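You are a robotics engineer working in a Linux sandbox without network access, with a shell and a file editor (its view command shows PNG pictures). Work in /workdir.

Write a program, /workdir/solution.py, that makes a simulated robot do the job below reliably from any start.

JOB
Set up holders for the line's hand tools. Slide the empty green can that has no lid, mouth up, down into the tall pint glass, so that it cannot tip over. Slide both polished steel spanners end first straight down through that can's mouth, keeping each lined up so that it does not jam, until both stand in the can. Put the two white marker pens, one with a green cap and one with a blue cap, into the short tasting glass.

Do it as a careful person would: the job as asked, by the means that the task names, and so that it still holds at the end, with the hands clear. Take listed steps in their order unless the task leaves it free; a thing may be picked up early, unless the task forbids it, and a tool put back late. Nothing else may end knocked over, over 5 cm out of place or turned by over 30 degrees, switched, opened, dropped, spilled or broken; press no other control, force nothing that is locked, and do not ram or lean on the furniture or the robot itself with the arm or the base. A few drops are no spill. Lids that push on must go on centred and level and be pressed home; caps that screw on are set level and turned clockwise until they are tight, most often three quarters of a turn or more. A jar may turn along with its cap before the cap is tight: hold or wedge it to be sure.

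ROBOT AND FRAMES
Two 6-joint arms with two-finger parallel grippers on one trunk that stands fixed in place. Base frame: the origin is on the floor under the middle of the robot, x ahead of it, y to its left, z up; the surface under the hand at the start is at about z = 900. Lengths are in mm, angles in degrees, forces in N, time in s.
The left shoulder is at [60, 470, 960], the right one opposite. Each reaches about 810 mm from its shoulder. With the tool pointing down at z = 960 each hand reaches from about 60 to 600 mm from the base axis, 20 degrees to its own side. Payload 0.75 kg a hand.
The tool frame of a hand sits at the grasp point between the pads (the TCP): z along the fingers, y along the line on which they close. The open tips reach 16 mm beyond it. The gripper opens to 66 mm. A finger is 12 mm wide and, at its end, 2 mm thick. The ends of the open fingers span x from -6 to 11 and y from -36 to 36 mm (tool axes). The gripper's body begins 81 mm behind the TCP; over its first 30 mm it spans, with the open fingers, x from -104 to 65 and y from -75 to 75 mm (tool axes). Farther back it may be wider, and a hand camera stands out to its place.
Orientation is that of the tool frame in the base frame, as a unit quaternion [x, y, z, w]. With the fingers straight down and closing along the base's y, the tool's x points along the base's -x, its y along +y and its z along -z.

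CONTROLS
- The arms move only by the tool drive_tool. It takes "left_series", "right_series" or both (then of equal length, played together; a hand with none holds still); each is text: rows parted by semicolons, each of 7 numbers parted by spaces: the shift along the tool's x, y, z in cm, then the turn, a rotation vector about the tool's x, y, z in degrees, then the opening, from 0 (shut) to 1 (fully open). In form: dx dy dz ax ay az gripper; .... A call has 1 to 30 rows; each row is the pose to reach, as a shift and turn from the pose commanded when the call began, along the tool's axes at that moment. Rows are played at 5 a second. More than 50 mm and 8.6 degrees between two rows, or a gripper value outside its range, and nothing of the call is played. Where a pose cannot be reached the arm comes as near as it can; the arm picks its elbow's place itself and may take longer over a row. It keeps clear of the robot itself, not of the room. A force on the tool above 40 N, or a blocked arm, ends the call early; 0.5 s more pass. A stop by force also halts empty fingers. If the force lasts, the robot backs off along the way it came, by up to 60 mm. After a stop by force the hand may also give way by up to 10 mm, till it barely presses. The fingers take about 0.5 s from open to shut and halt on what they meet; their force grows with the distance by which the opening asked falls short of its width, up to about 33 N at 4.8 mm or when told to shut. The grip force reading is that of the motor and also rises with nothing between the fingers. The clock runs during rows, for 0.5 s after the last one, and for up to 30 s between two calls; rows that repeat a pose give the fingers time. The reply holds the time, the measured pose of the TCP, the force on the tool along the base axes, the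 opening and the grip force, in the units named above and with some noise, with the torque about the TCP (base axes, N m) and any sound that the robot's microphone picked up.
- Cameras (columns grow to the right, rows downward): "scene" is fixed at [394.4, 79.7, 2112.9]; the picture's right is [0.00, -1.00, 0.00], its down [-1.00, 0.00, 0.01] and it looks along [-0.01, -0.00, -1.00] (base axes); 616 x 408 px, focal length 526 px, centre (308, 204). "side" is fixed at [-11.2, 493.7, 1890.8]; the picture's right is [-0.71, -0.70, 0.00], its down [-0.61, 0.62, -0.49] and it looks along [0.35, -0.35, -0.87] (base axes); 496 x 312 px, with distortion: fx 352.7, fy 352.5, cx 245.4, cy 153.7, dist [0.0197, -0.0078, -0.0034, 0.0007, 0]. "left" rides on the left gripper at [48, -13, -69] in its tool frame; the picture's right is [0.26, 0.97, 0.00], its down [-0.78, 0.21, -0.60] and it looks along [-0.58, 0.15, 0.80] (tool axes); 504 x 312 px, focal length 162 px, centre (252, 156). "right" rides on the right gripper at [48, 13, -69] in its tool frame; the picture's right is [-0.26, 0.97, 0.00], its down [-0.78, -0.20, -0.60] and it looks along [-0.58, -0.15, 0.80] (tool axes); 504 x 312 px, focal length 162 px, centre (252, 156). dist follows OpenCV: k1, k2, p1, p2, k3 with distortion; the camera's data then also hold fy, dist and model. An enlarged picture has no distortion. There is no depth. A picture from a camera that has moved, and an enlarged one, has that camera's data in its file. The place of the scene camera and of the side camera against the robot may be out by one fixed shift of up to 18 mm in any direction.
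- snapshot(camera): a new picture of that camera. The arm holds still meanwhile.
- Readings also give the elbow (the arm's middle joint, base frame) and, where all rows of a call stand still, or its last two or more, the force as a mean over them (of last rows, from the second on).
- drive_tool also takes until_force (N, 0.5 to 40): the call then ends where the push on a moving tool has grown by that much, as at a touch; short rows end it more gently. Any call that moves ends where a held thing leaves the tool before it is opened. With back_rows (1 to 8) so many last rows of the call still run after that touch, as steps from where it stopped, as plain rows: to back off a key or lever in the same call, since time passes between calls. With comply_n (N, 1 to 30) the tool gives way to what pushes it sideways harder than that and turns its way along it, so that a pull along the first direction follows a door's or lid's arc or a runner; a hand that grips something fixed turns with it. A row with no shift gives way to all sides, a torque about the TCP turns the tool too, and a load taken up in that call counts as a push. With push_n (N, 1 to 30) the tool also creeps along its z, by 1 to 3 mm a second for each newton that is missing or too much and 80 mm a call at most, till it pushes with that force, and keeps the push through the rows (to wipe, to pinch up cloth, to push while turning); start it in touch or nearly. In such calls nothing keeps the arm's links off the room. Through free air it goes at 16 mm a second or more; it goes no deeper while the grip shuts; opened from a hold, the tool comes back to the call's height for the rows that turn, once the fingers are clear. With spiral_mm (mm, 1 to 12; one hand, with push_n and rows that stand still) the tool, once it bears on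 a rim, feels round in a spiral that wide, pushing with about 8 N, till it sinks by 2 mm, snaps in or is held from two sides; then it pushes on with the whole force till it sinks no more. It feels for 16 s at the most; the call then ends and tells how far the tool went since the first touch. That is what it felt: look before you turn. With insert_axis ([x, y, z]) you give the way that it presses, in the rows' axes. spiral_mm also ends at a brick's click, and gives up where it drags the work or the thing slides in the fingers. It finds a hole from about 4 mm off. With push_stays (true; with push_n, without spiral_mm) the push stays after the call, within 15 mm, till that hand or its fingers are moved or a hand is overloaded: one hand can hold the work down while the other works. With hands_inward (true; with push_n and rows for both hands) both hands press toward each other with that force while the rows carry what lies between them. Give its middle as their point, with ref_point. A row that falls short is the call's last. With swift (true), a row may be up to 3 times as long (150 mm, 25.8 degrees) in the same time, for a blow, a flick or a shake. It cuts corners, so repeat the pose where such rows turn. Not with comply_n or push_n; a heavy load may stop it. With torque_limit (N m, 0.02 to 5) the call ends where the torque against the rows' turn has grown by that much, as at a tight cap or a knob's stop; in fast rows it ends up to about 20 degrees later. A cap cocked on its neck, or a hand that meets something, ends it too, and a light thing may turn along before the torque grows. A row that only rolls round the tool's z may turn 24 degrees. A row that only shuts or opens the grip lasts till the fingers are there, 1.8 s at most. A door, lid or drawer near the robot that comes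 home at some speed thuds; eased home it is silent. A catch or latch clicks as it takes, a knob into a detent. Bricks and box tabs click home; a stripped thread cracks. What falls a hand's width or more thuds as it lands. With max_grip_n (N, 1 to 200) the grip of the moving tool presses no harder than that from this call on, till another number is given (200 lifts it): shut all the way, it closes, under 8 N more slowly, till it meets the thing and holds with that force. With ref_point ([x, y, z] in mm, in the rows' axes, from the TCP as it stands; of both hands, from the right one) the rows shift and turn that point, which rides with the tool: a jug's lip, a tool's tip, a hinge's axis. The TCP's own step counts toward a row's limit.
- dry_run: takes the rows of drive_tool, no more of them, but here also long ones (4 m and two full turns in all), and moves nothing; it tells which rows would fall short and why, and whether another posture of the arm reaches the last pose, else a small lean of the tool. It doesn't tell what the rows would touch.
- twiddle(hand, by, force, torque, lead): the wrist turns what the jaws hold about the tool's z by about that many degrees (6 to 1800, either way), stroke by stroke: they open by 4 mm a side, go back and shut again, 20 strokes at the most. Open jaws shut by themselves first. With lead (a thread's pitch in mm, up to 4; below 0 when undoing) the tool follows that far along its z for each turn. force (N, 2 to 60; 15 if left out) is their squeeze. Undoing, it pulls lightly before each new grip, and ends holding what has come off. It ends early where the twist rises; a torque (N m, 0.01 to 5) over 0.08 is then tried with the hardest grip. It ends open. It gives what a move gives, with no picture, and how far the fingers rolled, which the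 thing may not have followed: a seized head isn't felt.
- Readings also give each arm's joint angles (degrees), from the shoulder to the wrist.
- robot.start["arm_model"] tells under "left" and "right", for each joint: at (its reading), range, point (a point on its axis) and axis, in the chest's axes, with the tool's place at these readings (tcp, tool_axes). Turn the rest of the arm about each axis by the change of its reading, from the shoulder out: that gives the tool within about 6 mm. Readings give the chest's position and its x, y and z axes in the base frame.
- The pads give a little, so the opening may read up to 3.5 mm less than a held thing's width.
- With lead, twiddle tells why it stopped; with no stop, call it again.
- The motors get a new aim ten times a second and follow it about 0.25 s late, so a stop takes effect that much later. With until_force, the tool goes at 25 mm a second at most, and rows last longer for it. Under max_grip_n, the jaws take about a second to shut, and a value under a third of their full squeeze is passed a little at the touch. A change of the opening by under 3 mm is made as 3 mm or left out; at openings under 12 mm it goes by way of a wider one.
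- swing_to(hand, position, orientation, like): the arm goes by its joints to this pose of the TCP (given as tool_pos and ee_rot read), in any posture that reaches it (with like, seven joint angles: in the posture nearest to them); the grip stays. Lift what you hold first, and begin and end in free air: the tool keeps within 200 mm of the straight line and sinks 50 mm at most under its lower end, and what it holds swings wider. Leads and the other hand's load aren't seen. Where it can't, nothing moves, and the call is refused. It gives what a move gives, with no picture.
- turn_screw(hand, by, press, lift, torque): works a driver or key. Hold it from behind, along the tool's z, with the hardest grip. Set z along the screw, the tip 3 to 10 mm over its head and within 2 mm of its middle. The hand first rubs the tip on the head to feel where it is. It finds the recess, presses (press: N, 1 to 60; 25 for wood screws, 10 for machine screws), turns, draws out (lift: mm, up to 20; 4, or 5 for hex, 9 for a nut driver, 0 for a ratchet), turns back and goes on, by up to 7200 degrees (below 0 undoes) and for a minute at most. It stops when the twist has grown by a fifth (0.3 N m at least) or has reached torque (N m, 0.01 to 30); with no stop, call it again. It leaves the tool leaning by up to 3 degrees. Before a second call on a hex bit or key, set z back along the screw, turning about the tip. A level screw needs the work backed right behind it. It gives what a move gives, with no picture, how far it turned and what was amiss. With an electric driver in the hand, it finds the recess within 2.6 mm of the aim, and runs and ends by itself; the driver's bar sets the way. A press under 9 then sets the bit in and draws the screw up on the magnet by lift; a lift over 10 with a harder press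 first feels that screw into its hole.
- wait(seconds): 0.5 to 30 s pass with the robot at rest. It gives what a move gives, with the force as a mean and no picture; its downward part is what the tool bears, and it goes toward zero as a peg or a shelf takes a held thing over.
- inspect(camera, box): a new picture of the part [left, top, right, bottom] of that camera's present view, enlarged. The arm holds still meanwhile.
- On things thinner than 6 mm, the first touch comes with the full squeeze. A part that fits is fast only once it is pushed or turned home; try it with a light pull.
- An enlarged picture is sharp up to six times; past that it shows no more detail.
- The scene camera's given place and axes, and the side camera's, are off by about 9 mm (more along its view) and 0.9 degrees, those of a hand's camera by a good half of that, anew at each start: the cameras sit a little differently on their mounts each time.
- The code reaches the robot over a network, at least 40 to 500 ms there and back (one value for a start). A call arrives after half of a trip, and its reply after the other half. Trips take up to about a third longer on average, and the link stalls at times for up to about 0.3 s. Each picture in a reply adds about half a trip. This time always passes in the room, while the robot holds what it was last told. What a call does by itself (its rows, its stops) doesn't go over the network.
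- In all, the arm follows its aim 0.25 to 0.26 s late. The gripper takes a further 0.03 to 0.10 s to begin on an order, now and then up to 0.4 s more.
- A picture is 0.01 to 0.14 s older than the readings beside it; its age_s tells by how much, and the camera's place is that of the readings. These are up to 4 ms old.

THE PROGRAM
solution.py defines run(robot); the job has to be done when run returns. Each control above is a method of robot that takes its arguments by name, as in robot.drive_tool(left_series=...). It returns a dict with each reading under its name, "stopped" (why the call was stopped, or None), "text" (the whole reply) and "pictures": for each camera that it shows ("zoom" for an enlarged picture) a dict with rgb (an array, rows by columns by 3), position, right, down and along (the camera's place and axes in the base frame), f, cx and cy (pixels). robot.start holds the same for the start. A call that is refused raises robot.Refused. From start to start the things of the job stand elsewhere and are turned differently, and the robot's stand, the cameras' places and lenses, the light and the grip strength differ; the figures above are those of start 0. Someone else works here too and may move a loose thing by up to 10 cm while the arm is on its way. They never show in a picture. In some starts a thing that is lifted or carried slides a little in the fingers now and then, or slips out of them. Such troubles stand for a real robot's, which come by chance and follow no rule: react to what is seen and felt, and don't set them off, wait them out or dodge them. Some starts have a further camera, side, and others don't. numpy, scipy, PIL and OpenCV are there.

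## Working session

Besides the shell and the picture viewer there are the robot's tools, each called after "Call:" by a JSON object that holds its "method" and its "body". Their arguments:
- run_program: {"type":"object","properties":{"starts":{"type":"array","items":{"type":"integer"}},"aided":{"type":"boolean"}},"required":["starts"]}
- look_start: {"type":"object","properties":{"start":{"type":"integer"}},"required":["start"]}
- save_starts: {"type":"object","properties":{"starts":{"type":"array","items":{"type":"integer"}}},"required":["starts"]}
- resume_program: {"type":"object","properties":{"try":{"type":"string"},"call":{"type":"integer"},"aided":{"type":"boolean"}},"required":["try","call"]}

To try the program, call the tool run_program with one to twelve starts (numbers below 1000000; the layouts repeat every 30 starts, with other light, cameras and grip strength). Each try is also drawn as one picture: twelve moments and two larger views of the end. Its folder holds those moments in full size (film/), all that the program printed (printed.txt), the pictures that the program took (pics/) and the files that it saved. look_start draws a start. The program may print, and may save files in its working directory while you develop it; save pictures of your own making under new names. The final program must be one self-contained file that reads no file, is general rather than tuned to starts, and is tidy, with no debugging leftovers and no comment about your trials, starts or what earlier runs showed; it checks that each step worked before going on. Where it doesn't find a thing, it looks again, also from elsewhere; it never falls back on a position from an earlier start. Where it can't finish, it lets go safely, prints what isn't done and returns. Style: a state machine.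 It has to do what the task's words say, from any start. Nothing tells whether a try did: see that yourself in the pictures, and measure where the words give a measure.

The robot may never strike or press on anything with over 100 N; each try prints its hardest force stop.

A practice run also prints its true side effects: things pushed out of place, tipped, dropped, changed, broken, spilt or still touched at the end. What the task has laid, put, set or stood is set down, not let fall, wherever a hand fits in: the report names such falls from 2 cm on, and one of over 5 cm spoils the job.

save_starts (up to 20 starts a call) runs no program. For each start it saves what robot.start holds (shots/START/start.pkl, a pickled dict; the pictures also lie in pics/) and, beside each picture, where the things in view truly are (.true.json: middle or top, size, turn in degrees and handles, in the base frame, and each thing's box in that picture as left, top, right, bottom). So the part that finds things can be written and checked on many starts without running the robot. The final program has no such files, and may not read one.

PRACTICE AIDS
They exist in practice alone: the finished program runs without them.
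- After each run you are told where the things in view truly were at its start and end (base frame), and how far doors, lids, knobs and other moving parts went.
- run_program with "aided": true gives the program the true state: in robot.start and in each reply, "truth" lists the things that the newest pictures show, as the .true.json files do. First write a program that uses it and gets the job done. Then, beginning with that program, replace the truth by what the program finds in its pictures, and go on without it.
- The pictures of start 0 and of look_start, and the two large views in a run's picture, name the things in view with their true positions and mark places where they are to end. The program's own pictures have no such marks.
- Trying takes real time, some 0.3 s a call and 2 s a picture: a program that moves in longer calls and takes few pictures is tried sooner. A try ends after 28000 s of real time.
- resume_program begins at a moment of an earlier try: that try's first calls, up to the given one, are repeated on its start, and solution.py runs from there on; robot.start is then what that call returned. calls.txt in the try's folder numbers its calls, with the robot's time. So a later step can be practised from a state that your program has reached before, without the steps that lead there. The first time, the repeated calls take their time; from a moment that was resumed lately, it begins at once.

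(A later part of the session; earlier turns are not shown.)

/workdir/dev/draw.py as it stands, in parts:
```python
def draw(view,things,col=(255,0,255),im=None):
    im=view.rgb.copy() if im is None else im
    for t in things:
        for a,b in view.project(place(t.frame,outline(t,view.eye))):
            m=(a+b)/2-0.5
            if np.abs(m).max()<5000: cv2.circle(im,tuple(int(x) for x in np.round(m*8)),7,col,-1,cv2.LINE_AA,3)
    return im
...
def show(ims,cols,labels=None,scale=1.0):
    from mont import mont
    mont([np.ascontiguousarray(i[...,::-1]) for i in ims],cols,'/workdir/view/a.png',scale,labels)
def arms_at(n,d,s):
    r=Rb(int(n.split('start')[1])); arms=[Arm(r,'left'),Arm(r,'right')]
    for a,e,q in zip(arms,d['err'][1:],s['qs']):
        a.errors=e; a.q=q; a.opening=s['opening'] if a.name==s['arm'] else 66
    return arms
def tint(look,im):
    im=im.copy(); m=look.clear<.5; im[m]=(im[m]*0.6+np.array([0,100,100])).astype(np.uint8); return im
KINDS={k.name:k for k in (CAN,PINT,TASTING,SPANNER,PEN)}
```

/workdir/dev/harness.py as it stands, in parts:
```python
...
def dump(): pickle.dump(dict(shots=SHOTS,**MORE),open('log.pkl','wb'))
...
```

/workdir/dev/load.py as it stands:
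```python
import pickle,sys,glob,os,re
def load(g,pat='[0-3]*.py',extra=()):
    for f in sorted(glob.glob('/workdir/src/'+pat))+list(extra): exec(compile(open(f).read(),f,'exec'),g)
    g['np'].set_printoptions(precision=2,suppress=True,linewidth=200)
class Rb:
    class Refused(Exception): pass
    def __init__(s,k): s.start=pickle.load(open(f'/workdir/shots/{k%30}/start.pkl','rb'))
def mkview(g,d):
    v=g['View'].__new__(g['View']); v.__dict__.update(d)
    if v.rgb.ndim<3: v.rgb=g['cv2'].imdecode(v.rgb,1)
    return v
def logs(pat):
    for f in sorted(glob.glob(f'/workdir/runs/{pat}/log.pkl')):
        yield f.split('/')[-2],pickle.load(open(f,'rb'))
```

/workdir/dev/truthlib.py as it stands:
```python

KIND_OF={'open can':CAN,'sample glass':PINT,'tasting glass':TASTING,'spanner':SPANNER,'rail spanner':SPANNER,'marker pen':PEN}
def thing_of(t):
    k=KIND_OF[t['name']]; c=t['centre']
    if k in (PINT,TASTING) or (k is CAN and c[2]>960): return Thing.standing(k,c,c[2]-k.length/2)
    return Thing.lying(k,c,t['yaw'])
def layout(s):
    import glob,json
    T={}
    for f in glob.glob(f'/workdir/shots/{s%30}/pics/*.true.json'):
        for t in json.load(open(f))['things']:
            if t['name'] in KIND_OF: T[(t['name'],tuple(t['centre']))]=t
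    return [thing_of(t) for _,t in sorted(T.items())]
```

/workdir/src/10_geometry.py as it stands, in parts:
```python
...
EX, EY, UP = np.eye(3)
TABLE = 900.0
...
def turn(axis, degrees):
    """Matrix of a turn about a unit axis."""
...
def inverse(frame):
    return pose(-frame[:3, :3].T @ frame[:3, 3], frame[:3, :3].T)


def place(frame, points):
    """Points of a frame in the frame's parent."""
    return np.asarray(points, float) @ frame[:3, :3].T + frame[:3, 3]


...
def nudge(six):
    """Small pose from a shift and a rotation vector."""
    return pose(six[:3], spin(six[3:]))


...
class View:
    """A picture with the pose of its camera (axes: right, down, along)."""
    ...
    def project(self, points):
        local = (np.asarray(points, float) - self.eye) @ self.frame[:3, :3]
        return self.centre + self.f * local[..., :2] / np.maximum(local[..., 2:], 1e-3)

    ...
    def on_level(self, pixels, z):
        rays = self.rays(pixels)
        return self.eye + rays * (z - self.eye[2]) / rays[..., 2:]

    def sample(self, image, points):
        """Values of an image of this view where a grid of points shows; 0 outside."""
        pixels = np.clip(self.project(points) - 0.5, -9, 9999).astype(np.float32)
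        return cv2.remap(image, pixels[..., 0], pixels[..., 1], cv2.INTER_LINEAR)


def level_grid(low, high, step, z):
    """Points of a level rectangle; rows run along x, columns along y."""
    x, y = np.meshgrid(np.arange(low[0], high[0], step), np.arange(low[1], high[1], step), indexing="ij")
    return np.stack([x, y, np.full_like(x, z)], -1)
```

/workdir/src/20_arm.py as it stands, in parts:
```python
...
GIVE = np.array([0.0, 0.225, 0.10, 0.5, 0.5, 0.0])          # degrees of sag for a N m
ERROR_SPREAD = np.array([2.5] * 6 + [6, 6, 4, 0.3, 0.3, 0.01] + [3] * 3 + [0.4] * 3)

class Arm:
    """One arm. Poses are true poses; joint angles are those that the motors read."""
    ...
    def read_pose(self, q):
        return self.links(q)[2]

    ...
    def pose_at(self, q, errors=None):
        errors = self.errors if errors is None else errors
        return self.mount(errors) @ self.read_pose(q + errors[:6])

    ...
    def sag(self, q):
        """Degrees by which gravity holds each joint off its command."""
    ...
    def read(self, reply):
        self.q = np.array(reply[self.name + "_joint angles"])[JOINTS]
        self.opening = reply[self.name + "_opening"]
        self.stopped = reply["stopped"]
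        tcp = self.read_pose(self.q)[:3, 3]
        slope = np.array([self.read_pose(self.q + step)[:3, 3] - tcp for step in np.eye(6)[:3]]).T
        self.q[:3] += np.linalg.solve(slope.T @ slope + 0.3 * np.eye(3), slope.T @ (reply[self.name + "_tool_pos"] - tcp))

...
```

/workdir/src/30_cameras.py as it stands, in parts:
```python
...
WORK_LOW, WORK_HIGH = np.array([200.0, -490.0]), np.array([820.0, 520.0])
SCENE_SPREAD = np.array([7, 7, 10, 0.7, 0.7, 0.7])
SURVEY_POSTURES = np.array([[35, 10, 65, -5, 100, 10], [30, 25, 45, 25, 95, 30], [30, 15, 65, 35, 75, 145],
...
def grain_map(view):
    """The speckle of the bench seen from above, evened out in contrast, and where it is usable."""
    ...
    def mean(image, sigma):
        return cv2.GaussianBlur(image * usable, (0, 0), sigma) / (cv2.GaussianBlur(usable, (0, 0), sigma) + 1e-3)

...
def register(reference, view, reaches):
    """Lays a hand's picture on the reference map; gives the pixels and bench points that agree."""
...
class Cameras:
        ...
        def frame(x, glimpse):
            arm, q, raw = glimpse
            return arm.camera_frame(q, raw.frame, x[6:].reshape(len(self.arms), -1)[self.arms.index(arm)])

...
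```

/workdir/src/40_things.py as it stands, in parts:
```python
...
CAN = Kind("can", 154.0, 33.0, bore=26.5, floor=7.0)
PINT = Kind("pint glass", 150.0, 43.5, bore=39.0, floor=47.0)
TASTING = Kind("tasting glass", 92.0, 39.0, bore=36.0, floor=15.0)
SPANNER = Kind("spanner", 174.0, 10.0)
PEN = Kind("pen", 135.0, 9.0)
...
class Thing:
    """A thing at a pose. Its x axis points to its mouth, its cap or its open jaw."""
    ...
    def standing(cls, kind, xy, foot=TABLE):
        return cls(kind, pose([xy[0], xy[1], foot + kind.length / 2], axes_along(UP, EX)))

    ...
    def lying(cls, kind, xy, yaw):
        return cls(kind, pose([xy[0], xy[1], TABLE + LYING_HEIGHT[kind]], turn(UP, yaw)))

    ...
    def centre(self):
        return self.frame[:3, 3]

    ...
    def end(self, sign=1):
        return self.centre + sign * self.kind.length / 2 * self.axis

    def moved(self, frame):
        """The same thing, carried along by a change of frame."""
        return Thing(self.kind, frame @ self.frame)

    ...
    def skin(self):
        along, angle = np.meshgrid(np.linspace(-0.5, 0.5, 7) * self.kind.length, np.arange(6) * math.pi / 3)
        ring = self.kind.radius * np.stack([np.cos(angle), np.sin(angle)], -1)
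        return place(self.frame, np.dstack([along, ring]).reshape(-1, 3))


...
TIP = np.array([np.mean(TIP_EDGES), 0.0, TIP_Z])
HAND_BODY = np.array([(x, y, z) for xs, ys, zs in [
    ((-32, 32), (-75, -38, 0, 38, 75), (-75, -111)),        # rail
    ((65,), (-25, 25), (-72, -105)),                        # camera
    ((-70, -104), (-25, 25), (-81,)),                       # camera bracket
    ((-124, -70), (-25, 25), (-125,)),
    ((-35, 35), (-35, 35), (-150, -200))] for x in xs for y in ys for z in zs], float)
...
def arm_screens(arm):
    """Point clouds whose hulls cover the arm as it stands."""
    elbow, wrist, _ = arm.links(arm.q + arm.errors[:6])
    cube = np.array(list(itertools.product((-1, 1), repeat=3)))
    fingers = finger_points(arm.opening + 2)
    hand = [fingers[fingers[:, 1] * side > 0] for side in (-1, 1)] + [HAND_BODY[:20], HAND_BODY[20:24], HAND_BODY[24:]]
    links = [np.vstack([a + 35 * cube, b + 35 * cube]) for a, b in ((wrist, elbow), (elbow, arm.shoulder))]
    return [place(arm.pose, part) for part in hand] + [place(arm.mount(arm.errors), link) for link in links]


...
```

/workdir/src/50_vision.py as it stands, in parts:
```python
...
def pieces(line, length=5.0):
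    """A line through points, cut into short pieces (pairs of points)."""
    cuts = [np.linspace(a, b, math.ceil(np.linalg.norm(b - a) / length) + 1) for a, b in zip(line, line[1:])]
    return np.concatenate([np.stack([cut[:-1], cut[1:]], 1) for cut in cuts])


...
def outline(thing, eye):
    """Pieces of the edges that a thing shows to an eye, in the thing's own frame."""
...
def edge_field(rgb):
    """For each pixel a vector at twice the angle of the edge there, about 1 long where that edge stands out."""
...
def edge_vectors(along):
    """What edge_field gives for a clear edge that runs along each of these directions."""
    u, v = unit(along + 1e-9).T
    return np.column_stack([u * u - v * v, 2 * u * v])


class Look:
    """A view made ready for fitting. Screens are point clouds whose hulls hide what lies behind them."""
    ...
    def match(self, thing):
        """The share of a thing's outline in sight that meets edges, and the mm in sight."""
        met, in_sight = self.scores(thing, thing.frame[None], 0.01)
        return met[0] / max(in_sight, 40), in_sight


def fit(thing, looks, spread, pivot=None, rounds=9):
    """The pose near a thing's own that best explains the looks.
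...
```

View /workdir/view/a.png

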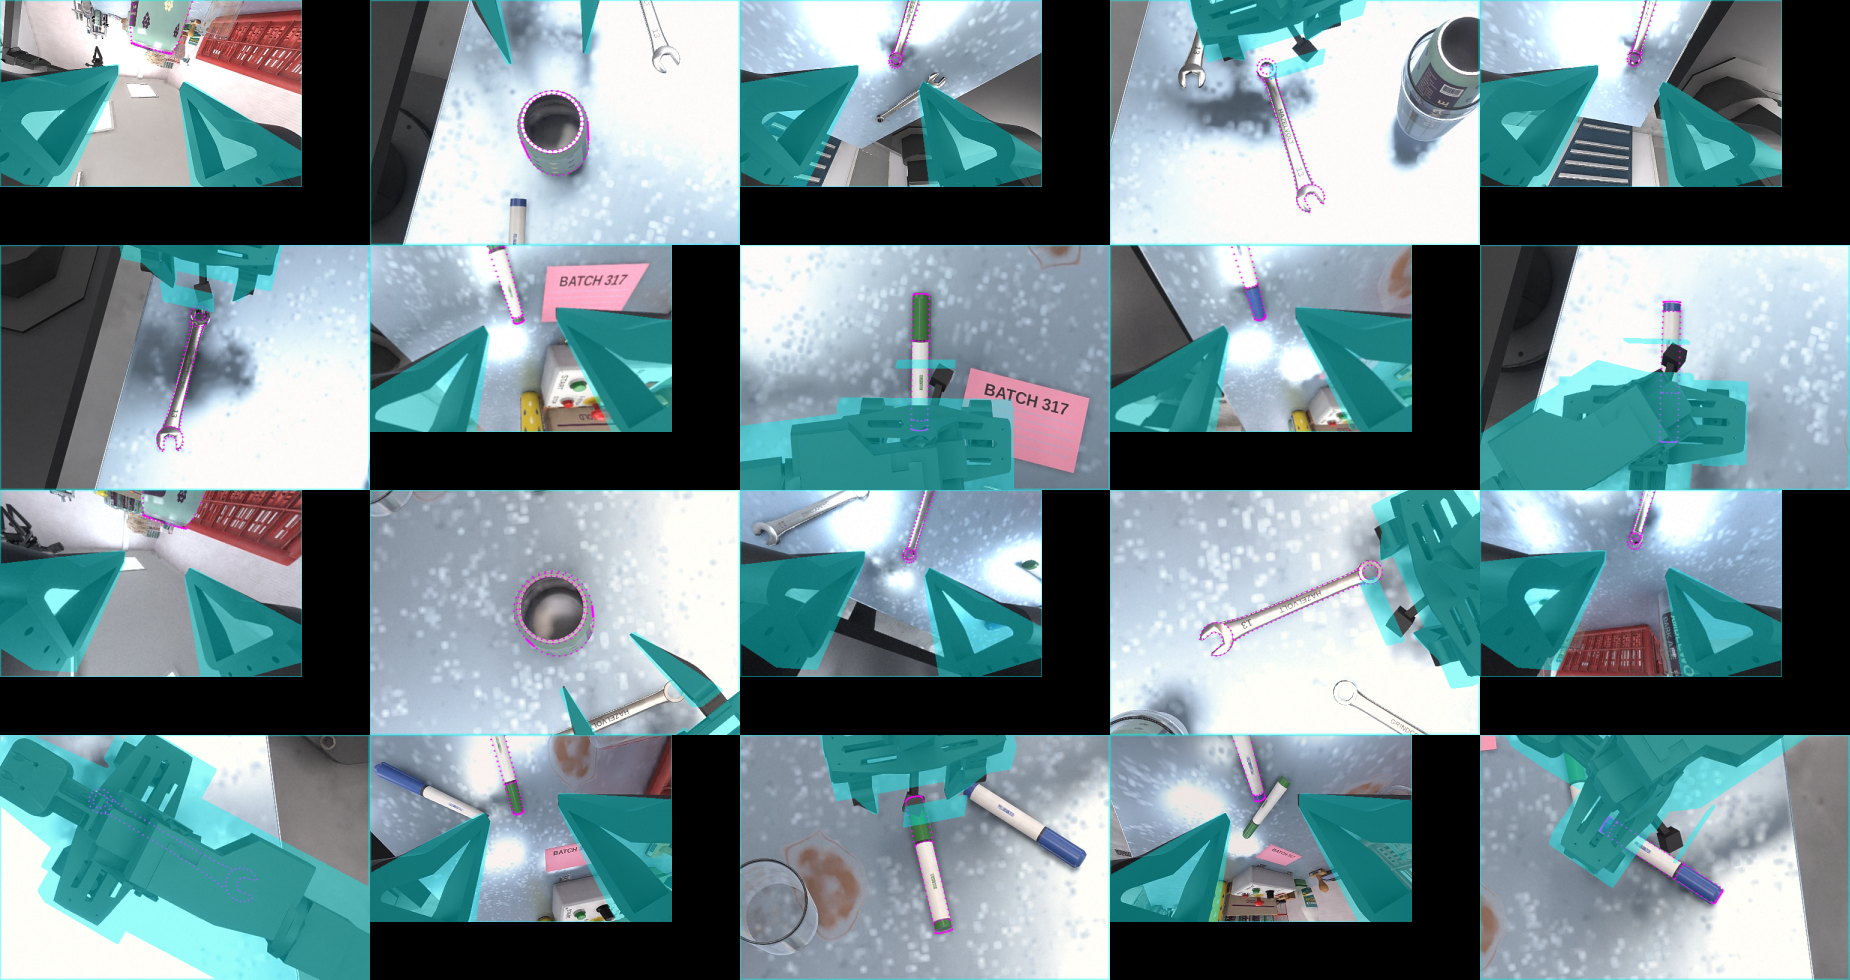

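```bash
cd /workdir && cat > /tmp/t.py <<'E'
import sys,time; sys.path.insert(0,'/workdir/dev')
from load import *
load(globals(),pat='[0-6]*.py',extra=['/workdir/dev/truthlib.py','/workdir/dev/draw.py'])
for n,d in logs('019_start[138]'):
    ov=mkview(globals(),d['shots'][0]['view']); ref=grain_map(ov)[0]
    print(n,*[np.round(e,1) for e in d['err']],sep='\n')
    for i,s in enumerate(d['shots']):
        if not (s['label'][4:] in('hover','lift') or s['label'][:3]=='cal') or s['label'][:3]=='can': continue
        v=mkview(globals(),s['view']); px,pt=register(ref,v,(8,3))
        if not len(px): print(s['label'],'-'); continue
        e=v.on_level(px,TABLE)-pt; c=s['grasp'][:3,3] if 'grasp' in s else v.eye
        w=np.argsort(np.linalg.norm(pt-c,axis=1))[:12]
        print(s['label'],len(px),np.round(e[w].mean(0)[:2],1),np.round(e.std(0)[:2],1),end=' | ')
    print()
E
python /tmp/t.py
```

```text
019_start1
[-4.3 -7.9  7.9  0.3 -0.4 -0.3]
[-0.4  0.3  0.1  2.2  2.5 -0.1  8.7 -0.2  0.8 -0.1 -0.1  0.   1.1  1.1 -2.4 -0.1 -0.2 -0.2]
[ 0.3  0.6 -0.1 -1.7  1.5 -0.5 -0.7 -3.1  1.6 -0.  -0.5  0.   0.6  0.7  6.6 -0.1  0.2  0.1]
cal_left 31 [ 0.7 -1.3] [1.  1.2] | cal_left 82 [-0.5  0. ] [0.6 0.6] | cal_left 93 [ 0.4 -0.2] [0.7 0.6] | cal_left 103 [-0.1  0.1] [0.7 0.5] | cal_left 80 [ 0.5 -0.8] [0.9 1.1] | cal_left 118 [-0.1  0. ] [0.5 0.5] | cal_left 86 [0.  0.2] [0.4 0.5] | cal_left 70 [0.1 0.6] [0.4 0.6] | cal_right 74 [0.  0.2] [0.5 0.4] | cal_right 58 [-0.1  0.2] [0.8 0.9] | cal_right 59 [ 0.1 -0.1] [0.6 0.5] | cal_right 68 [0.1 0. ] [1.1 0.5] | cal_right 70 [0.2 0.1] [0.9 0.7] | cal_right 74 [-0.1  0.3] [0.7 0.7] | cal_right 97 [-0.2  0.2] [0.6 0.6] | cal_right 90 [ 0.1 -0.1] [0.3 0.5] | spa_hover 22 [-0.3 -0.5] [0.6 0.6] | spa_lift -
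spa_hover 13 [0.1 0.9] [0.6 0.4] | spa_lift -
pen_hover 21 [-0.8 -0.1] [0.8 0.9] | pen_lift 14 [0.2 0.4] [0.8 0.5] | pen_hover 48 [-0.4 -0.1] [0.4 0.7] | pen_lift 38 [-0.5  0.1] [0.2 0.8] | 
019_start3
[-6.  -3.3  9.5  0.6 -0.4  0.1]
[-1.1  0.1 -0.1  3.7 -2.2  0.  -2.2  0.8 -0.6 -0.5  0.2  0.  -2.3  0.2 -9.6  0.4  0.   0. ]
[-0.   0.   0.2 -0.4 -2.3  1.1 -1.6 -1.2  1.4  0.1 -0.1 -0.  -1.5 -0.5  1.9 -0.2  0.5  0.6]
cal_left 94 [-0.1  0.1] [0.7 0.8] | cal_left 132 [-0.   0.5] [0.4 0.5] | cal_left 148 [0.2 0.4] [0.5 0.6] | cal_left 135 [ 0.2 -0.3] [0.5 0.6] | cal_left 128 [-0.8 -0.2] [0.6 0.9] | cal_left 108 [ 0.4 -0. ] [0.5 1.1] | cal_left 99 [-0.3  0. ] [0.6 0.7] | cal_left 107 [0.1 0.4] [0.6 0.6] | cal_right 94 [-0.1 -0.1] [0.4 0.3] | cal_right 97 [-0.1  0.2] [0.6 0.5] | cal_right 89 [-0.2  0.1] [1.  0.5] | cal_right 88 [ 0.  -0.1] [0.8 0.6] | cal_right 103 [-0.4 -0.5] [0.7 0.7] | cal_right 101 [0.  0.3] [0.6 0.6] | cal_right 114 [-0.2 -0.1] [0.4 0.5] | cal_right 86 [0.1 0.1] [0.6 0.5] | spa_hover 51 [-0.4 -0.2] [0.7 0.6] | spa_lift 52 [-0.1 -0.9] [0.6 1.4] | spa_hover 69 [-0.9 -0.5] [0.8 1. ] | spa_lift 55 [-0.7 -0.3] [0.4 0.4] | pen_hover 20 [-0.9 -0.1] [1.1 0.4] | pen_lift 16 [-0.1  0.2] [0.4 0.1] | pen_hover 51 [0.  0.4] [0.7 0.7] | pen_lift 28 [-0.5  0.7] [0.6 0.5] | 
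019_start8
[ 2.4 -1.7 20.7 -0.8 -0.1  0.2]
[-2.   1.1 -0.3  6.3 -0.   0.4  0.1  2.8 -0.3 -0.5 -0.9  0.  -5.5  4.8 -2.7 -0.  -0.2 -0.1]
[ 0.7 -0.2  0.1 -2.3  0.2  1.9  1.8 -1.1  0.8  0.   0.2  0.  -0.5  3.   6.8 -0.3 -0.1 -0. ]
cal_left 31 [-0.7 -0.6] [0.9 0.9] | cal_left 101 [-0.1  0.4] [0.6 0.6] | cal_left 90 [-0.6  0.3] [0.9 0.7] | cal_left 75 [-0.8  0.1] [0.9 0.9] | cal_left 59 [0.  0.2] [0.7 1.3] | cal_left 70 [-0.1 -0.2] [0.9 0.7] | cal_left 54 [-0.4  0.2] [0.6 1. ] | cal_left 51 [-0.3  0.5] [0.8 0.6] | cal_right 113 [0.1 0.3] [0.4 0.3] | cal_right 68 [0.3 0.3] [0.6 0.4] | cal_right 44 [-0.1 -0. ] [0.7 1. ] | cal_right 36 [0.  0.8] [0.7 0.9] | cal_right 69 [-0.6 -0.4] [0.8 0.8] | cal_right 44 [-0.3  0.4] [0.7 1. ] | cal_right 120 [-0.3  0.3] [0.5 0.4] | cal_right 117 [0.1 0.5] [0.6 0.4] | spa_hover 20 [0.6 1. ] [0.8 0.8] | spa_lift -
spa_hover 29 [-0.   0.2] [0.7 0.5] | spa_lift 23 [-0.1 -0.3] [1.1 0.8] | pen_hover 29 [0.1 0.2] [0.4 0.6] | pen_lift 14 [-0.2  0.2] [0.5 0.3] | pen_hover 32 [-0.2  0.4] [0.6 0.5] | pen_lift 22 [0.1 0.3] [0.8 0.7] | 
```

```bash
cd /workdir && cat > /tmp/t.py <<'E'
import sys,time; sys.path.insert(0,'/workdir/dev')
from load import *
load(globals(),pat='[0-6]*.py',extra=['/workdir/dev/truthlib.py','/workdir/dev/draw.py'])
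def gauge(ov,truth):
    L=Look(ov); A=[];b=[]
    for t in truth:
        if t['name'] in KIND_OF:
            th=thing_of(t); f=fit(th,[L],[0,8,8,0,0,0] if th.upright else [8,8,0,0,0,4]); x,y=th.centre[:2]-[500,0]
            A+=[[1,0,-y,x],[0,1,x,y]]; b+=list((f.centre-th.centre)[:2])
    A=np.array(A); g=np.linalg.lstsq(A,b,rcond=None)[0]
    return g,(A@g-b).std()
for n,d in logs('019_start[138]'):
    s=d['shots'][0]; ov=mkview(globals(),s['view']); g,r=gauge(ov,s['truth0'])
    print(n,'shift',g[:2],'yaw',np.degrees(g[2]).round(2),'scale%',(100*g[3]).round(2),'res',r.round(2))
    for e,y in zip(d['err'][1:],(470,-470)):
        x=-440; print('   shoulder minus gauge',e[6:8]-[g[0]-y*g[2],g[1]+x*g[2]],e[8:12])
    st=Rb(int(n[-1])).start['pictures']['scene']; print(st['position'],st['f'])
E
python /tmp/t.py
```

```text
019_start1 shift [-3.72 -5.86] yaw -0.26 scale% -0.09 res 0.77
   shoulder minus gauge [10.24  3.62] [ 0.78 -0.08 -0.1   0.  ]
   shoulder minus gauge [5.14 0.78] [ 1.61 -0.01 -0.46  0.  ]
[ 456.8 -117.9 2045. ] 450.9
019_start3 shift [ 5.85 -2.56] yaw -0.2 scale% -0.17 res 0.89
   shoulder minus gauge [-9.74  1.82] [-0.59 -0.52  0.17  0.  ]
   shoulder minus gauge [-5.81 -0.22] [ 1.44  0.08 -0.07 -0.  ]
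[ 350.    75.9 2034.6] 504.8
019_start8 shift [ 1.71 -3.35] yaw -0.14 scale% -0.12 res 0.89
   shoulder minus gauge [-2.77  5.06] [-0.29 -0.49 -0.91  0.  ]
   shoulder minus gauge [1.26 1.2 ] [0.81 0.01 0.18 0.  ]
[ 547.    73.3 2070.9] 548.6
```

```bash
cd /workdir && cat > dev/caltest.py <<'E'
import sys,time,os; sys.path.insert(0,'/workdir/dev')
from load import *
load(globals(),pat='[0-6]*.py',extra=['/workdir/dev/truthlib.py','/workdir/dev/draw.py'])
def prepare(n,d):
    f=f'/tmp/cal_{n}.pkl'
    if os.path.exists(f): return pickle.load(open(f,'rb'))
    s=d['shots'][0]; ov=mkview(globals(),s['view']); ref=grain_map(ov)[0]; L=Look(ov); M=[]; T=[]
    for t in s['truth0']:
        if t['name'] in KIND_OF:
            th=thing_of(t); ft=fit(th,[L],[0,8,8,0,0,0] if th.upright else [8,8,0,0,0,4]); top=UP*th.kind.length/2*th.upright
            T.append((th.centre+top,ov.project(ft.centre+top)))
    for s in d['shots']:
        if s['label'][:4]=='cal_':
            v=mkview(globals(),s['view']); px,pt=register(ref,v,(8,3)); v.rgb=None
            if len(px): M.append((int(s['label']=='cal_right'),s['q'],v.moved(s['raw']).__dict__,px,ov.project(pt)))
    H=[]
    for s in d['shots']:
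        if s['label'][4:] in('lift','entry') and s['opening']>10:
            c=(s['tool']@s['hold'])[:3,3]; k=KINDS[s['kind']]
            ts=[t for t in s['truth'] if KIND_OF.get(t['name']) is k]
            t=min(ts,key=lambda t:np.linalg.norm(t['centre']-c),default=None)
            if t and np.linalg.norm(t['centre']-c)<20: a=int(s['arm']=='right'); H.append((s['label'],a,s['qs'][a],s['hold'],np.array(t['centre'],float),s['top']))
    ov.rgb=None; out=(ov.__dict__,M,T,H); pickle.dump(out,open(f,'wb')); return out
def V(d): v=View.__new__(View); v.__dict__.update(d); return v
def trial(n,d,data,shift,rot,cam,link,flex,scene=(12,12,15,.7,.7,.7)):
    ov,M,T,H=data; ov=V(ov); r=Rb(int(n.split('start')[1])); arms=[Arm(r,'left'),Arm(r,'right')]
    base=ov.frame@inverse(nudge(d['err'][0])); L0=list(arms[0].lengths)
    sp=np.concatenate([scene]+[[2.5]*6+[shift]*3+[rot,rot,.01]+list(cam)+[.45]*3+[link]*3+[flex]*4]*2)
    def tool(x,i,q):
        e=x[6:].reshape(2,-1)[i]; a=arms[i]; a.lengths=L0; sag=a.sag(q); a.lengths=list(L0+e[18:21])
        P=a.pose_at(q+sag*np.r_[0,e[21:25],0],e[:18]); a.lengths=L0; return P,e
    def mis(x):
        sc=ov.moved(base@nudge(x[:6])); out=[]
        for i,q,raw,px,op in M:
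            P,e=tool(x,i,q); out.append(V(raw).moved(P@inverse(arms[i].read_pose(q))@raw['frame']@nudge(e[12:18])).project(sc.on_level(op,TABLE))-px)
        return np.concatenate(out).ravel()
    x0=np.concatenate([d['err'][0]]+[np.r_[e,np.zeros(7)] for e in d['err'][1:]])
    R=least_squares(lambda x:np.append(mis(x),x/sp),x0,x_scale=sp,loss='soft_l1',f_scale=.7,max_nfev=12); x=R.x
    sc=ov.moved(base@nudge(x[:6])); A=[];b=[]
    for p,px in T: A+=[[1,0,-p[1]],[0,1,p[0]]]; b+=list((sc.on_level(px,p[2])-p)[:2])
    g=np.linalg.lstsq(A,b,rcond=None)[0]; lat=[];chg=[];prev=None
    for lab,i,q,hold,c,top in H:
        P=tool(x,i,q)[0]; e=place(inverse(P),c+[g[0]-c[1]*g[2],g[1]+c[0]*g[2],0])-hold[:3,3]
        if lab[4:]=='lift': lat.append(e[1]); prev=e
        elif prev is not None: chg.append(e-prev); prev=None
    return R.cost,np.array(lat),np.array(chg),x
if __name__=='__main__':
    D=[(n,d,prepare(n,d)) for n,d in logs(sys.argv[1])]
    for name,a in dict(now=(6,.3,(3,3,3),.01,.01),cam=(6,.3,(3,3,6),.01,.01),tight=(.3,.03,(3,3,6),.01,.01),tightlink=(.3,.03,(3,3,6),2,.01),tightflex=(.3,.03,(3,3,6),.01,.5),all=(3,.3,(3,3,6),2,.5)).items():
        R=[trial(*x,*a) for x in D]; lat=np.concatenate([r[1] for r in R]); chg=np.vstack([r[2] for r in R])
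        print(name,[round(r[0]) for r in R],'lat rms',np.sqrt((lat**2).mean()).round(2),'chg mean',chg.mean(0),'rms',np.sqrt((chg**2).mean(0)))
        if name in('tightlink','tightflex'):
            for r in R: print('    ',r[3][6:].reshape(2,-1)[:,18:].ravel())
E
python dev/caltest.py '019_start*'
```

```text
now [106, 125, 113] lat rms 1.77 chg mean [ 0.05 -0.86  0.11] rms [1.66 1.57 1.21]
cam [105, 124, 112] lat rms 1.77 chg mean [ 0.05 -0.87  0.12] rms [1.67 1.57 1.21]
tight [118, 139, 134] lat rms 1.76 chg mean [ 0.29 -0.41  0.02] rms [1.66 1.17 1.04]
tightlink [115, 135, 128] lat rms 1.74 chg mean [ 0.05 -0.19  0.18] rms [1.81 1.29 1.11]
     [-0.23 -0.6  -0.46  0.    0.   -0.    0.   -0.45 -0.98  0.13  0.    0.   -0.    0.  ]
     [-0.   -0.39 -0.39 -0.   -0.    0.   -0.   -0.94 -1.38  0.16 -0.    0.   -0.    0.  ]
     [-1.58 -1.91 -0.76  0.    0.   -0.    0.   -0.98 -0.72 -0.13 -0.   -0.   -0.    0.  ]
tightflex [108, 137, 123] lat rms 1.85 chg mean [-0.47 -0.38  0.35] rms [1.73 0.99 1.16]
     [-0.    0.   -0.    0.14  0.1  -0.02 -0.09 -0.    0.    0.    0.12  0.14 -0.22  0.98]
     [-0.   -0.   -0.   -0.05 -0.31 -0.15 -0.38 -0.   -0.    0.    0.06 -0.08 -0.08  0.07]
     [-0.   -0.   -0.    0.03  0.19 -0.89  0.79 -0.   -0.   -0.    0.02 -0.29 -0.05  0.27]
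all [104, 122, 111] lat rms 1.83 chg mean [ 0.17 -0.81  0.2 ] rms [1.85 1.41 1.18]
```

```bash
cd /workdir && python - <<'E'
p='src/20_arm.py'; s=open(p).read()
s=s.replace("[2.5] * 6 + [6, 6, 4, 0.3, 0.3, 0.01] + [3] * 3 + [0.4] * 3","[2.5] * 6 + [1.5, 1.5, 1.5, 0.15, 0.15, 0.01] + [3, 3, 6] + [0.45] * 3")
open(p,'w').write(s)
p='src/30_cameras.py'; s=open(p).read()
s=s.replace("[7, 7, 10, 0.7, 0.7, 0.7]","[12, 12, 15, 0.7, 0.7, 0.7]")
open(p,'w').write(s)
p='src/40_things.py'; s=open(p).read()
s=s.replace("    ((65,), (-25, 25), (-72, -105)),                        # camera","    ((32, 65), (-25, 25), (-66, -105)),                     # camera")
s=s.replace("HAND_BODY[20:24], HAND_BODY[24:]]","HAND_BODY[20:28], HAND_BODY[28:]]")
open(p,'w').write(s)
E
cat > /tmp/t.py <<'E'
import sys,time; sys.path.insert(0,'/workdir/dev')
from load import *
load(globals(),pat='[0-6]*.py',extra=['/workdir/dev/truthlib.py','/workdir/dev/draw.py'])
ims=[];lab=[]
HK={CAN:PINT,SPANNER:CAN,PEN:TASTING}
for n,d in logs('019_start[138]'):
    for i,s in enumerate(d['shots']):
        if not s['label'].endswith('_entry'): continue
        k=KINDS[s['kind']]; held=Thing(k,s['tool']@s['hold']); holder=Thing(HK[k],s['holder']); arms=arms_at(n,d,s); sc=sum((arm_screens(a) for a in arms),[])
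        a=[a for a in arms if a.name==s['arm']][0]; t0=time.time()
        vo,vs,vw=[mkview(globals(),d['shots'][i+j]['view']) for j in range(3)]
        obs=Look(vo,sc,held.centre); scene=Look(vs,sc,held.centre); own=Look(vw,arm_screens(a)[:2])
        grip=held.frame.copy(); grip[:3,3]=place(s['tool'],TIP if k is not CAN else [0,0,-15])
        f=fit(held,[obs,scene,own],[4,3,3,3,6,6],grip)
        f2=fit(held,[obs,scene],[4,3,3,3,6,6],grip); f3=fit(held,[obs,own],[4,3,3,3,6,6],grip); f4=fit(held,[scene,own],[4,3,3,3,6,6],grip)
        sc2=sc+[f.skin()]
        o2,s2=Look(vo,sc2,holder.end()),Look(vs,sc2,holder.end())
        h=fit(holder,[o2,s2],[3 if k is SPANNER else 1,8,8,0,0,0]); hs=fit(holder,[s2],[0,8,8,0,0,0])
        tr=lambda kk,c:min((np.array(t['centre']) for t in s['truth'] if KIND_OF.get(t['name']) is kk),key=lambda p:np.linalg.norm(p-c))
        err=(f.centre-h.centre)-(tr(k,f.centre)-tr(HK[k],h.centre)); ft=lambda t:t.end(-s['top'])
        print(n[-1],k.name[:3],'err',err.round(1),'foot-prior',(ft(f)-ft(held)).round(1),'alt',[np.linalg.norm(ft(x)-ft(f)).round(1).item() for x in (f2,f3,f4)],'m',' '.join('%.2f/%d'%L.match(f) for L in (obs,scene,own)),'| h-hs',(h.centre-hs.centre).round(1),' '.join('%.2f/%d'%L.match(h) for L in (o2,s2)),round(time.time()-t0,1))
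        if n[-1]=='3': ims+= [tint(L,draw(L.view,[h],(255,255,0),draw(L.view,[f]))) for L in (obs,scene,own)]
show(ims,4,scale=0.7)
E
python /tmp/t.py
```

```text
1 can err [0.6 1.1 0.9] foot-prior [ 2.3 -1.9  1.7] alt [0.3, 2.2, 2.2] m 0.68/365 0.71/423 0.13/262 | h-hs [ 0.   0.1 -0. ] 0.62/252 0.77/261 0.6
1 spa err [-2.4 -3.9  2.3] foot-prior [ 1.4 -0.1 -3.1] alt [1.7, 2.8, 3.3] m 0.53/374 0.36/230 0.40/197 | h-hs [ 0.3  0.8 -2.2] 0.32/458 0.40/544 0.4
1 spa err [-3.2 -2.9  7.5] foot-prior [-0.5 -4.4  3.4] alt [0.8, 8.4, 3.5] m 0.38/359 0.47/232 0.26/201 | h-hs [ 0.2  0.1 -0.8] 0.24/477 0.38/527 0.4
1 pen err [ 1.8 -0.4  1.4] foot-prior [-2.1  1.7  5.3] alt [0.3, 0.0, 0.3] m 0.62/274 0.48/85 0.55/151 | h-hs [ 0.2  0.5 -0.3] 0.62/384 0.58/343 0.4
1 pen err [ 1.8  1.9 -1.6] foot-prior [ 1.1  1.3 -1.9] alt [0.3, 0.8, 2.1] m 0.49/290 0.28/141 0.46/153 | h-hs [ 0.2  0.1 -2.4] 0.50/352 0.64/311 0.4
3 can err [ 1.4  0.1 -1.6] foot-prior [ 7.4 -1.3  0.1] alt [0.5, 0.9, 1.6] m 0.42/348 0.59/463 0.51/275 | h-hs [-0.3 -0.1  1.1] 0.60/228 0.63/261 0.5
3 spa err [ 2.5 -1.4  0.2] foot-prior [15.1  2.8 -3.2] alt [2.4, 0.5, 3.2] m 0.63/361 0.24/149 0.69/216 | h-hs [ 0.7  0.2 -1.7] 0.39/483 0.49/315 0.4
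3 spa err [-20.4  18.2 159.7] foot-prior [-19.2  26.3  -0.4] alt [5.6, 42.0, 69.9] m 0.02/369 0.20/175 0.03/144 | h-hs [ 0.6  0.1 -1.6] 0.32/537 0.48/512 0.4
3 pen err [ 1.4 -1.2  2.3] foot-prior [ 4.1  4.7 -1. ] alt [0.5, 0.4, 0.9] m 0.63/244 0.55/136 0.53/157 | h-hs [ 0.2  0.2 -0.6] 0.60/376 0.69/353 0.4
3 pen err [ 0.1 -1.   1.9] foot-prior [2.  1.4 3.6] alt [1.9, 0.4, 0.4] m 0.62/275 0.45/112 0.45/155 | h-hs [ 0.4 -0.  -0.9] 0.49/367 0.63/319 0.4
8 can err [ 1.  -0.   0.2] foot-prior [ 1.5 -4.   0.8] alt [0.4, 0.2, 2.1] m 0.53/406 0.53/462 0.45/240 | h-hs [-0.5  0.3  0.1] 0.62/241 0.50/259 0.5
8 spa err [0.5 2.6 0.1] foot-prior [ 4.9  2.9 -0.6] alt [0.9, 0.4, 0.6] m 0.61/383 0.13/170 0.68/201 | h-hs [ 0.1  0.1 -1. ] 0.42/485 0.53/504 0.4
8 spa err [2.  3.8 0.1] foot-prior [6.6 0.8 2.7] alt [0.1, 0.8, 4.9] m 0.35/384 0.49/158 0.18/187 | h-hs [ 0.1  0.2 -0.8] 0.40/465 0.47/471 0.4
8 pen err [179.7 137.7 151.2] foot-prior [13.4 -5.8 -8.6] alt [26.2, 7.2, 19.2] m 0.18/296 0.02/136 0.10/130 | h-hs [ 0.  -0.1 -0.1] 0.49/361 0.66/359 0.4
8 pen err [ 1.  -1.1  2.7] foot-prior [ 0.3 -3.1  2.5] alt [0.7, 0.5, 0.6] m 0.65/286 0.63/150 0.48/156 | h-hs [ 0.1 -0.1 -0.5] 0.47/348 0.68/360 0.4
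```

View /workdir/view/a.png

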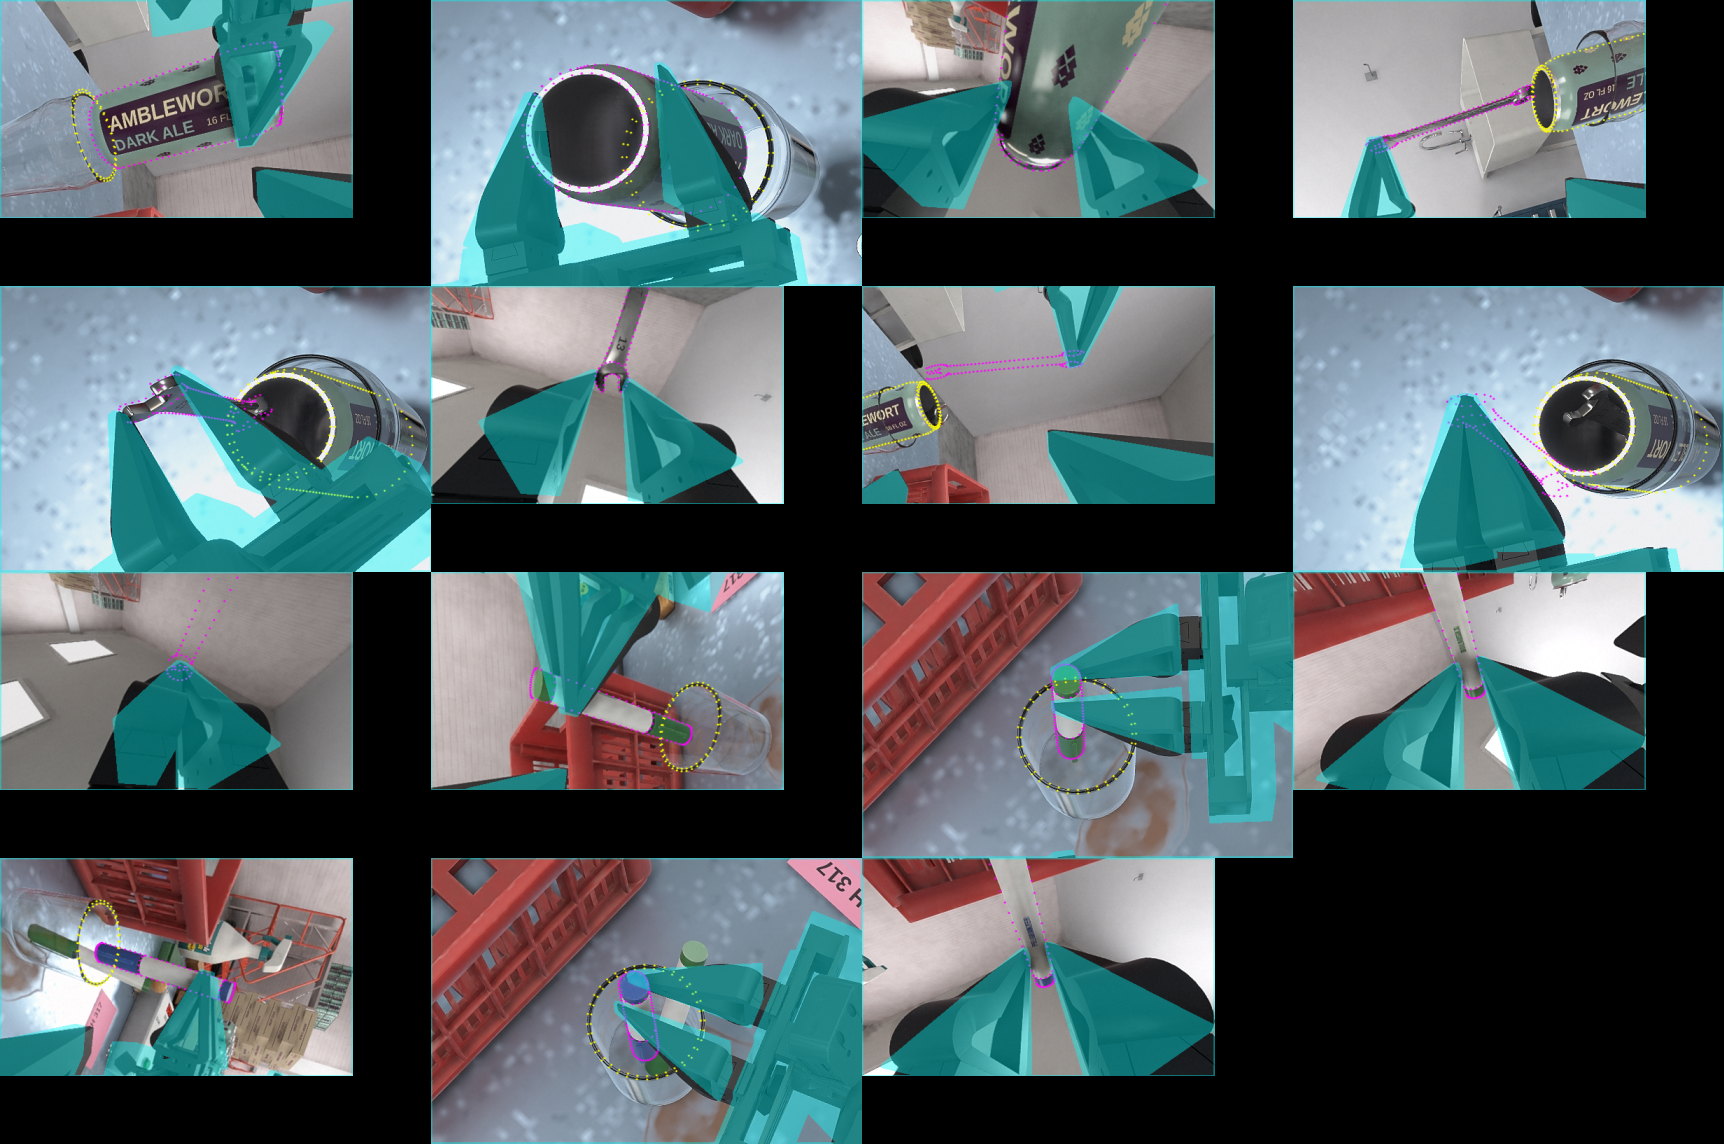

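```bash
cd /workdir
cat >> src/50_vision.py <<'E'

def spots(view, thing, level, yaws, count):
    """Where a thing might be: the places and yaws at which its outline, seen from above, best meets a view's edges."""
    grid = level_grid(WORK_LOW, WORK_HIGH, 0.75, level)
    field = edge_field(view.sample(view.rgb, grid))
    field = cv2.GaussianBlur(cv2.resize(field, None, fx=1 / 3, fy=1 / 3, interpolation=cv2.INTER_AREA), (0, 0), 0.5)
    edges = place(thing.frame, outline(thing, thing.centre + 2000 * UP + 0.1 * EX))
    edges = edges[np.abs(edges[:, 0, 2] - level) < 12] - thing.centre
    edges = np.concatenate([pieces(edge, 1.0) for edge in edges])
    scores = []
    for yaw in yaws:
        flat = (edges @ turn(UP, yaw).T)[..., 1::-1]
        kernel = np.zeros((81, 81, 2), np.float32)
        for sign in (-1, 1):
            cells = np.round(sign * flat.mean(1) / 2.25).astype(int) + 40
            np.add.at(kernel, (cells[:, 1], cells[:, 0]), edge_vectors(flat[:, 1] - flat[:, 0]))
        scores.append(sum(cv2.filter2D(field[..., i], -1, kernel[..., i], borderType=cv2.BORDER_CONSTANT) for i in (0, 1)))
    best, turned = np.max(scores, 0), np.argmax(scores, 0)
    peaks = np.argwhere((best == cv2.dilate(best, np.ones((9, 9), np.uint8))) & (best > 0.1 * len(edges)))
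    peaks = peaks[np.argsort(-best[tuple(peaks.T)])[:count]]
    return [(WORK_LOW + 0.75 + 2.25 * peak, yaws[turned[tuple(peak)]]) for peak in peaks]

E
cat > /tmp/t.py <<'E'
import sys,time; sys.path.insert(0,'/workdir/dev')
from load import *
load(globals(),pat='[0-6]*.py',extra=['/workdir/dev/truthlib.py','/workdir/dev/draw.py'])
ims=[]
for n,d in logs('019_start[138]'):
    s=d['shots'][0]; v=mkview(globals(),s['view']); L=Look(v); T=[thing_of(t) for t in s['truth0'] if t['name'] in KIND_OF]; im=v.rgb.copy()
    for k in (CAN,PINT,TASTING,SPANNER,PEN):
        t0=time.time(); C=[]
        if k.bore:
            th=Thing.standing(k,(0,0))
            for xy,_ in spots(v,th,th.end()[2],[0],6): C.append(fit(Thing.standing(k,xy),[L],[0,3,3,0,0,0],rounds=6))
        else:
            th=Thing.lying(k,(0,0),0)
            for xy,yaw in spots(v,th,th.centre[2],range(0,180,4),25):
                C.append(max((fit(Thing.lying(k,xy,yaw+f),[L],[10,3,0,0,0,2],rounds=6) for f in (0,180)),key=lambda t:L.match(t)[0]))
        o=''
        for c in C[:14]:
            dist=min(np.linalg.norm(t.centre-c.centre) for t in T if t.kind is k); m=L.match(c)[0]
            o+=' %.2f%s'%(m,'*' if dist<12 else '')
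            if m>0.33: im=draw(v,[c],(255,0,255) if k is SPANNER else (255,255,0),im)
        print(n[-1],k.name,o,round(time.time()-t0,1))
    ims.append(v.sample(im,level_grid(WORK_LOW,WORK_HIGH,1.1,TABLE))[::-1,::-1])
show(ims,2)
E
python /tmp/t.py
```

```text
1 can  0.64* 0.23 0.22 0.33 0.25 0.22 0.3
1 pint glass  0.74* 0.29 0.25 0.14 0.18 0.17 0.2
1 tasting glass  0.73* 0.51 0.29 0.20 0.14 0.19 0.2
1 spanner  0.55* 0.55* 0.36 0.31 0.36 0.31 0.29 0.36 0.28 0.31 0.31 0.32 0.38* 0.32 1.6
1 pen  0.69* 0.67* 0.38 0.33 0.67* 0.33 0.48 0.44 0.46 0.50 0.46 0.14 0.69* 0.38 2.0
3 can  0.49* 0.28 0.20 0.22 0.21 0.17* 0.4
3 pint glass  0.63* 0.26 0.18 0.20 0.17 0.17 0.2
3 tasting glass  0.76* 0.46 0.26 0.21 0.19 0.19 0.2
3 spanner  0.64* 0.52* 0.36 0.36 0.36 0.28 0.28 0.64* 0.29 0.27 0.27 0.28 0.27 0.27 1.6
3 pen  0.64* 0.54* 0.48 0.42 0.46 0.35 0.39 0.36 0.33 0.07 0.40 0.40 0.54* 0.38 1.9
8 can  0.49* 0.19 0.26 0.16 0.28 0.18 0.3
8 pint glass  0.56* 0.25 0.19 0.15 0.16 0.16 0.2
8 tasting glass  0.76* 0.39 0.25 0.21 0.20 0.18 0.2
8 spanner  0.58* 0.55* 0.55* 0.34 0.28 0.34 0.31 0.34 0.28 0.28 0.28 0.28 0.28 0.30 1.6
8 pen  0.65* 0.64* 0.47 0.65* 0.09 0.41 0.46 0.34 0.39 0.65* 0.23 0.33 0.57 0.33 1.9
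```

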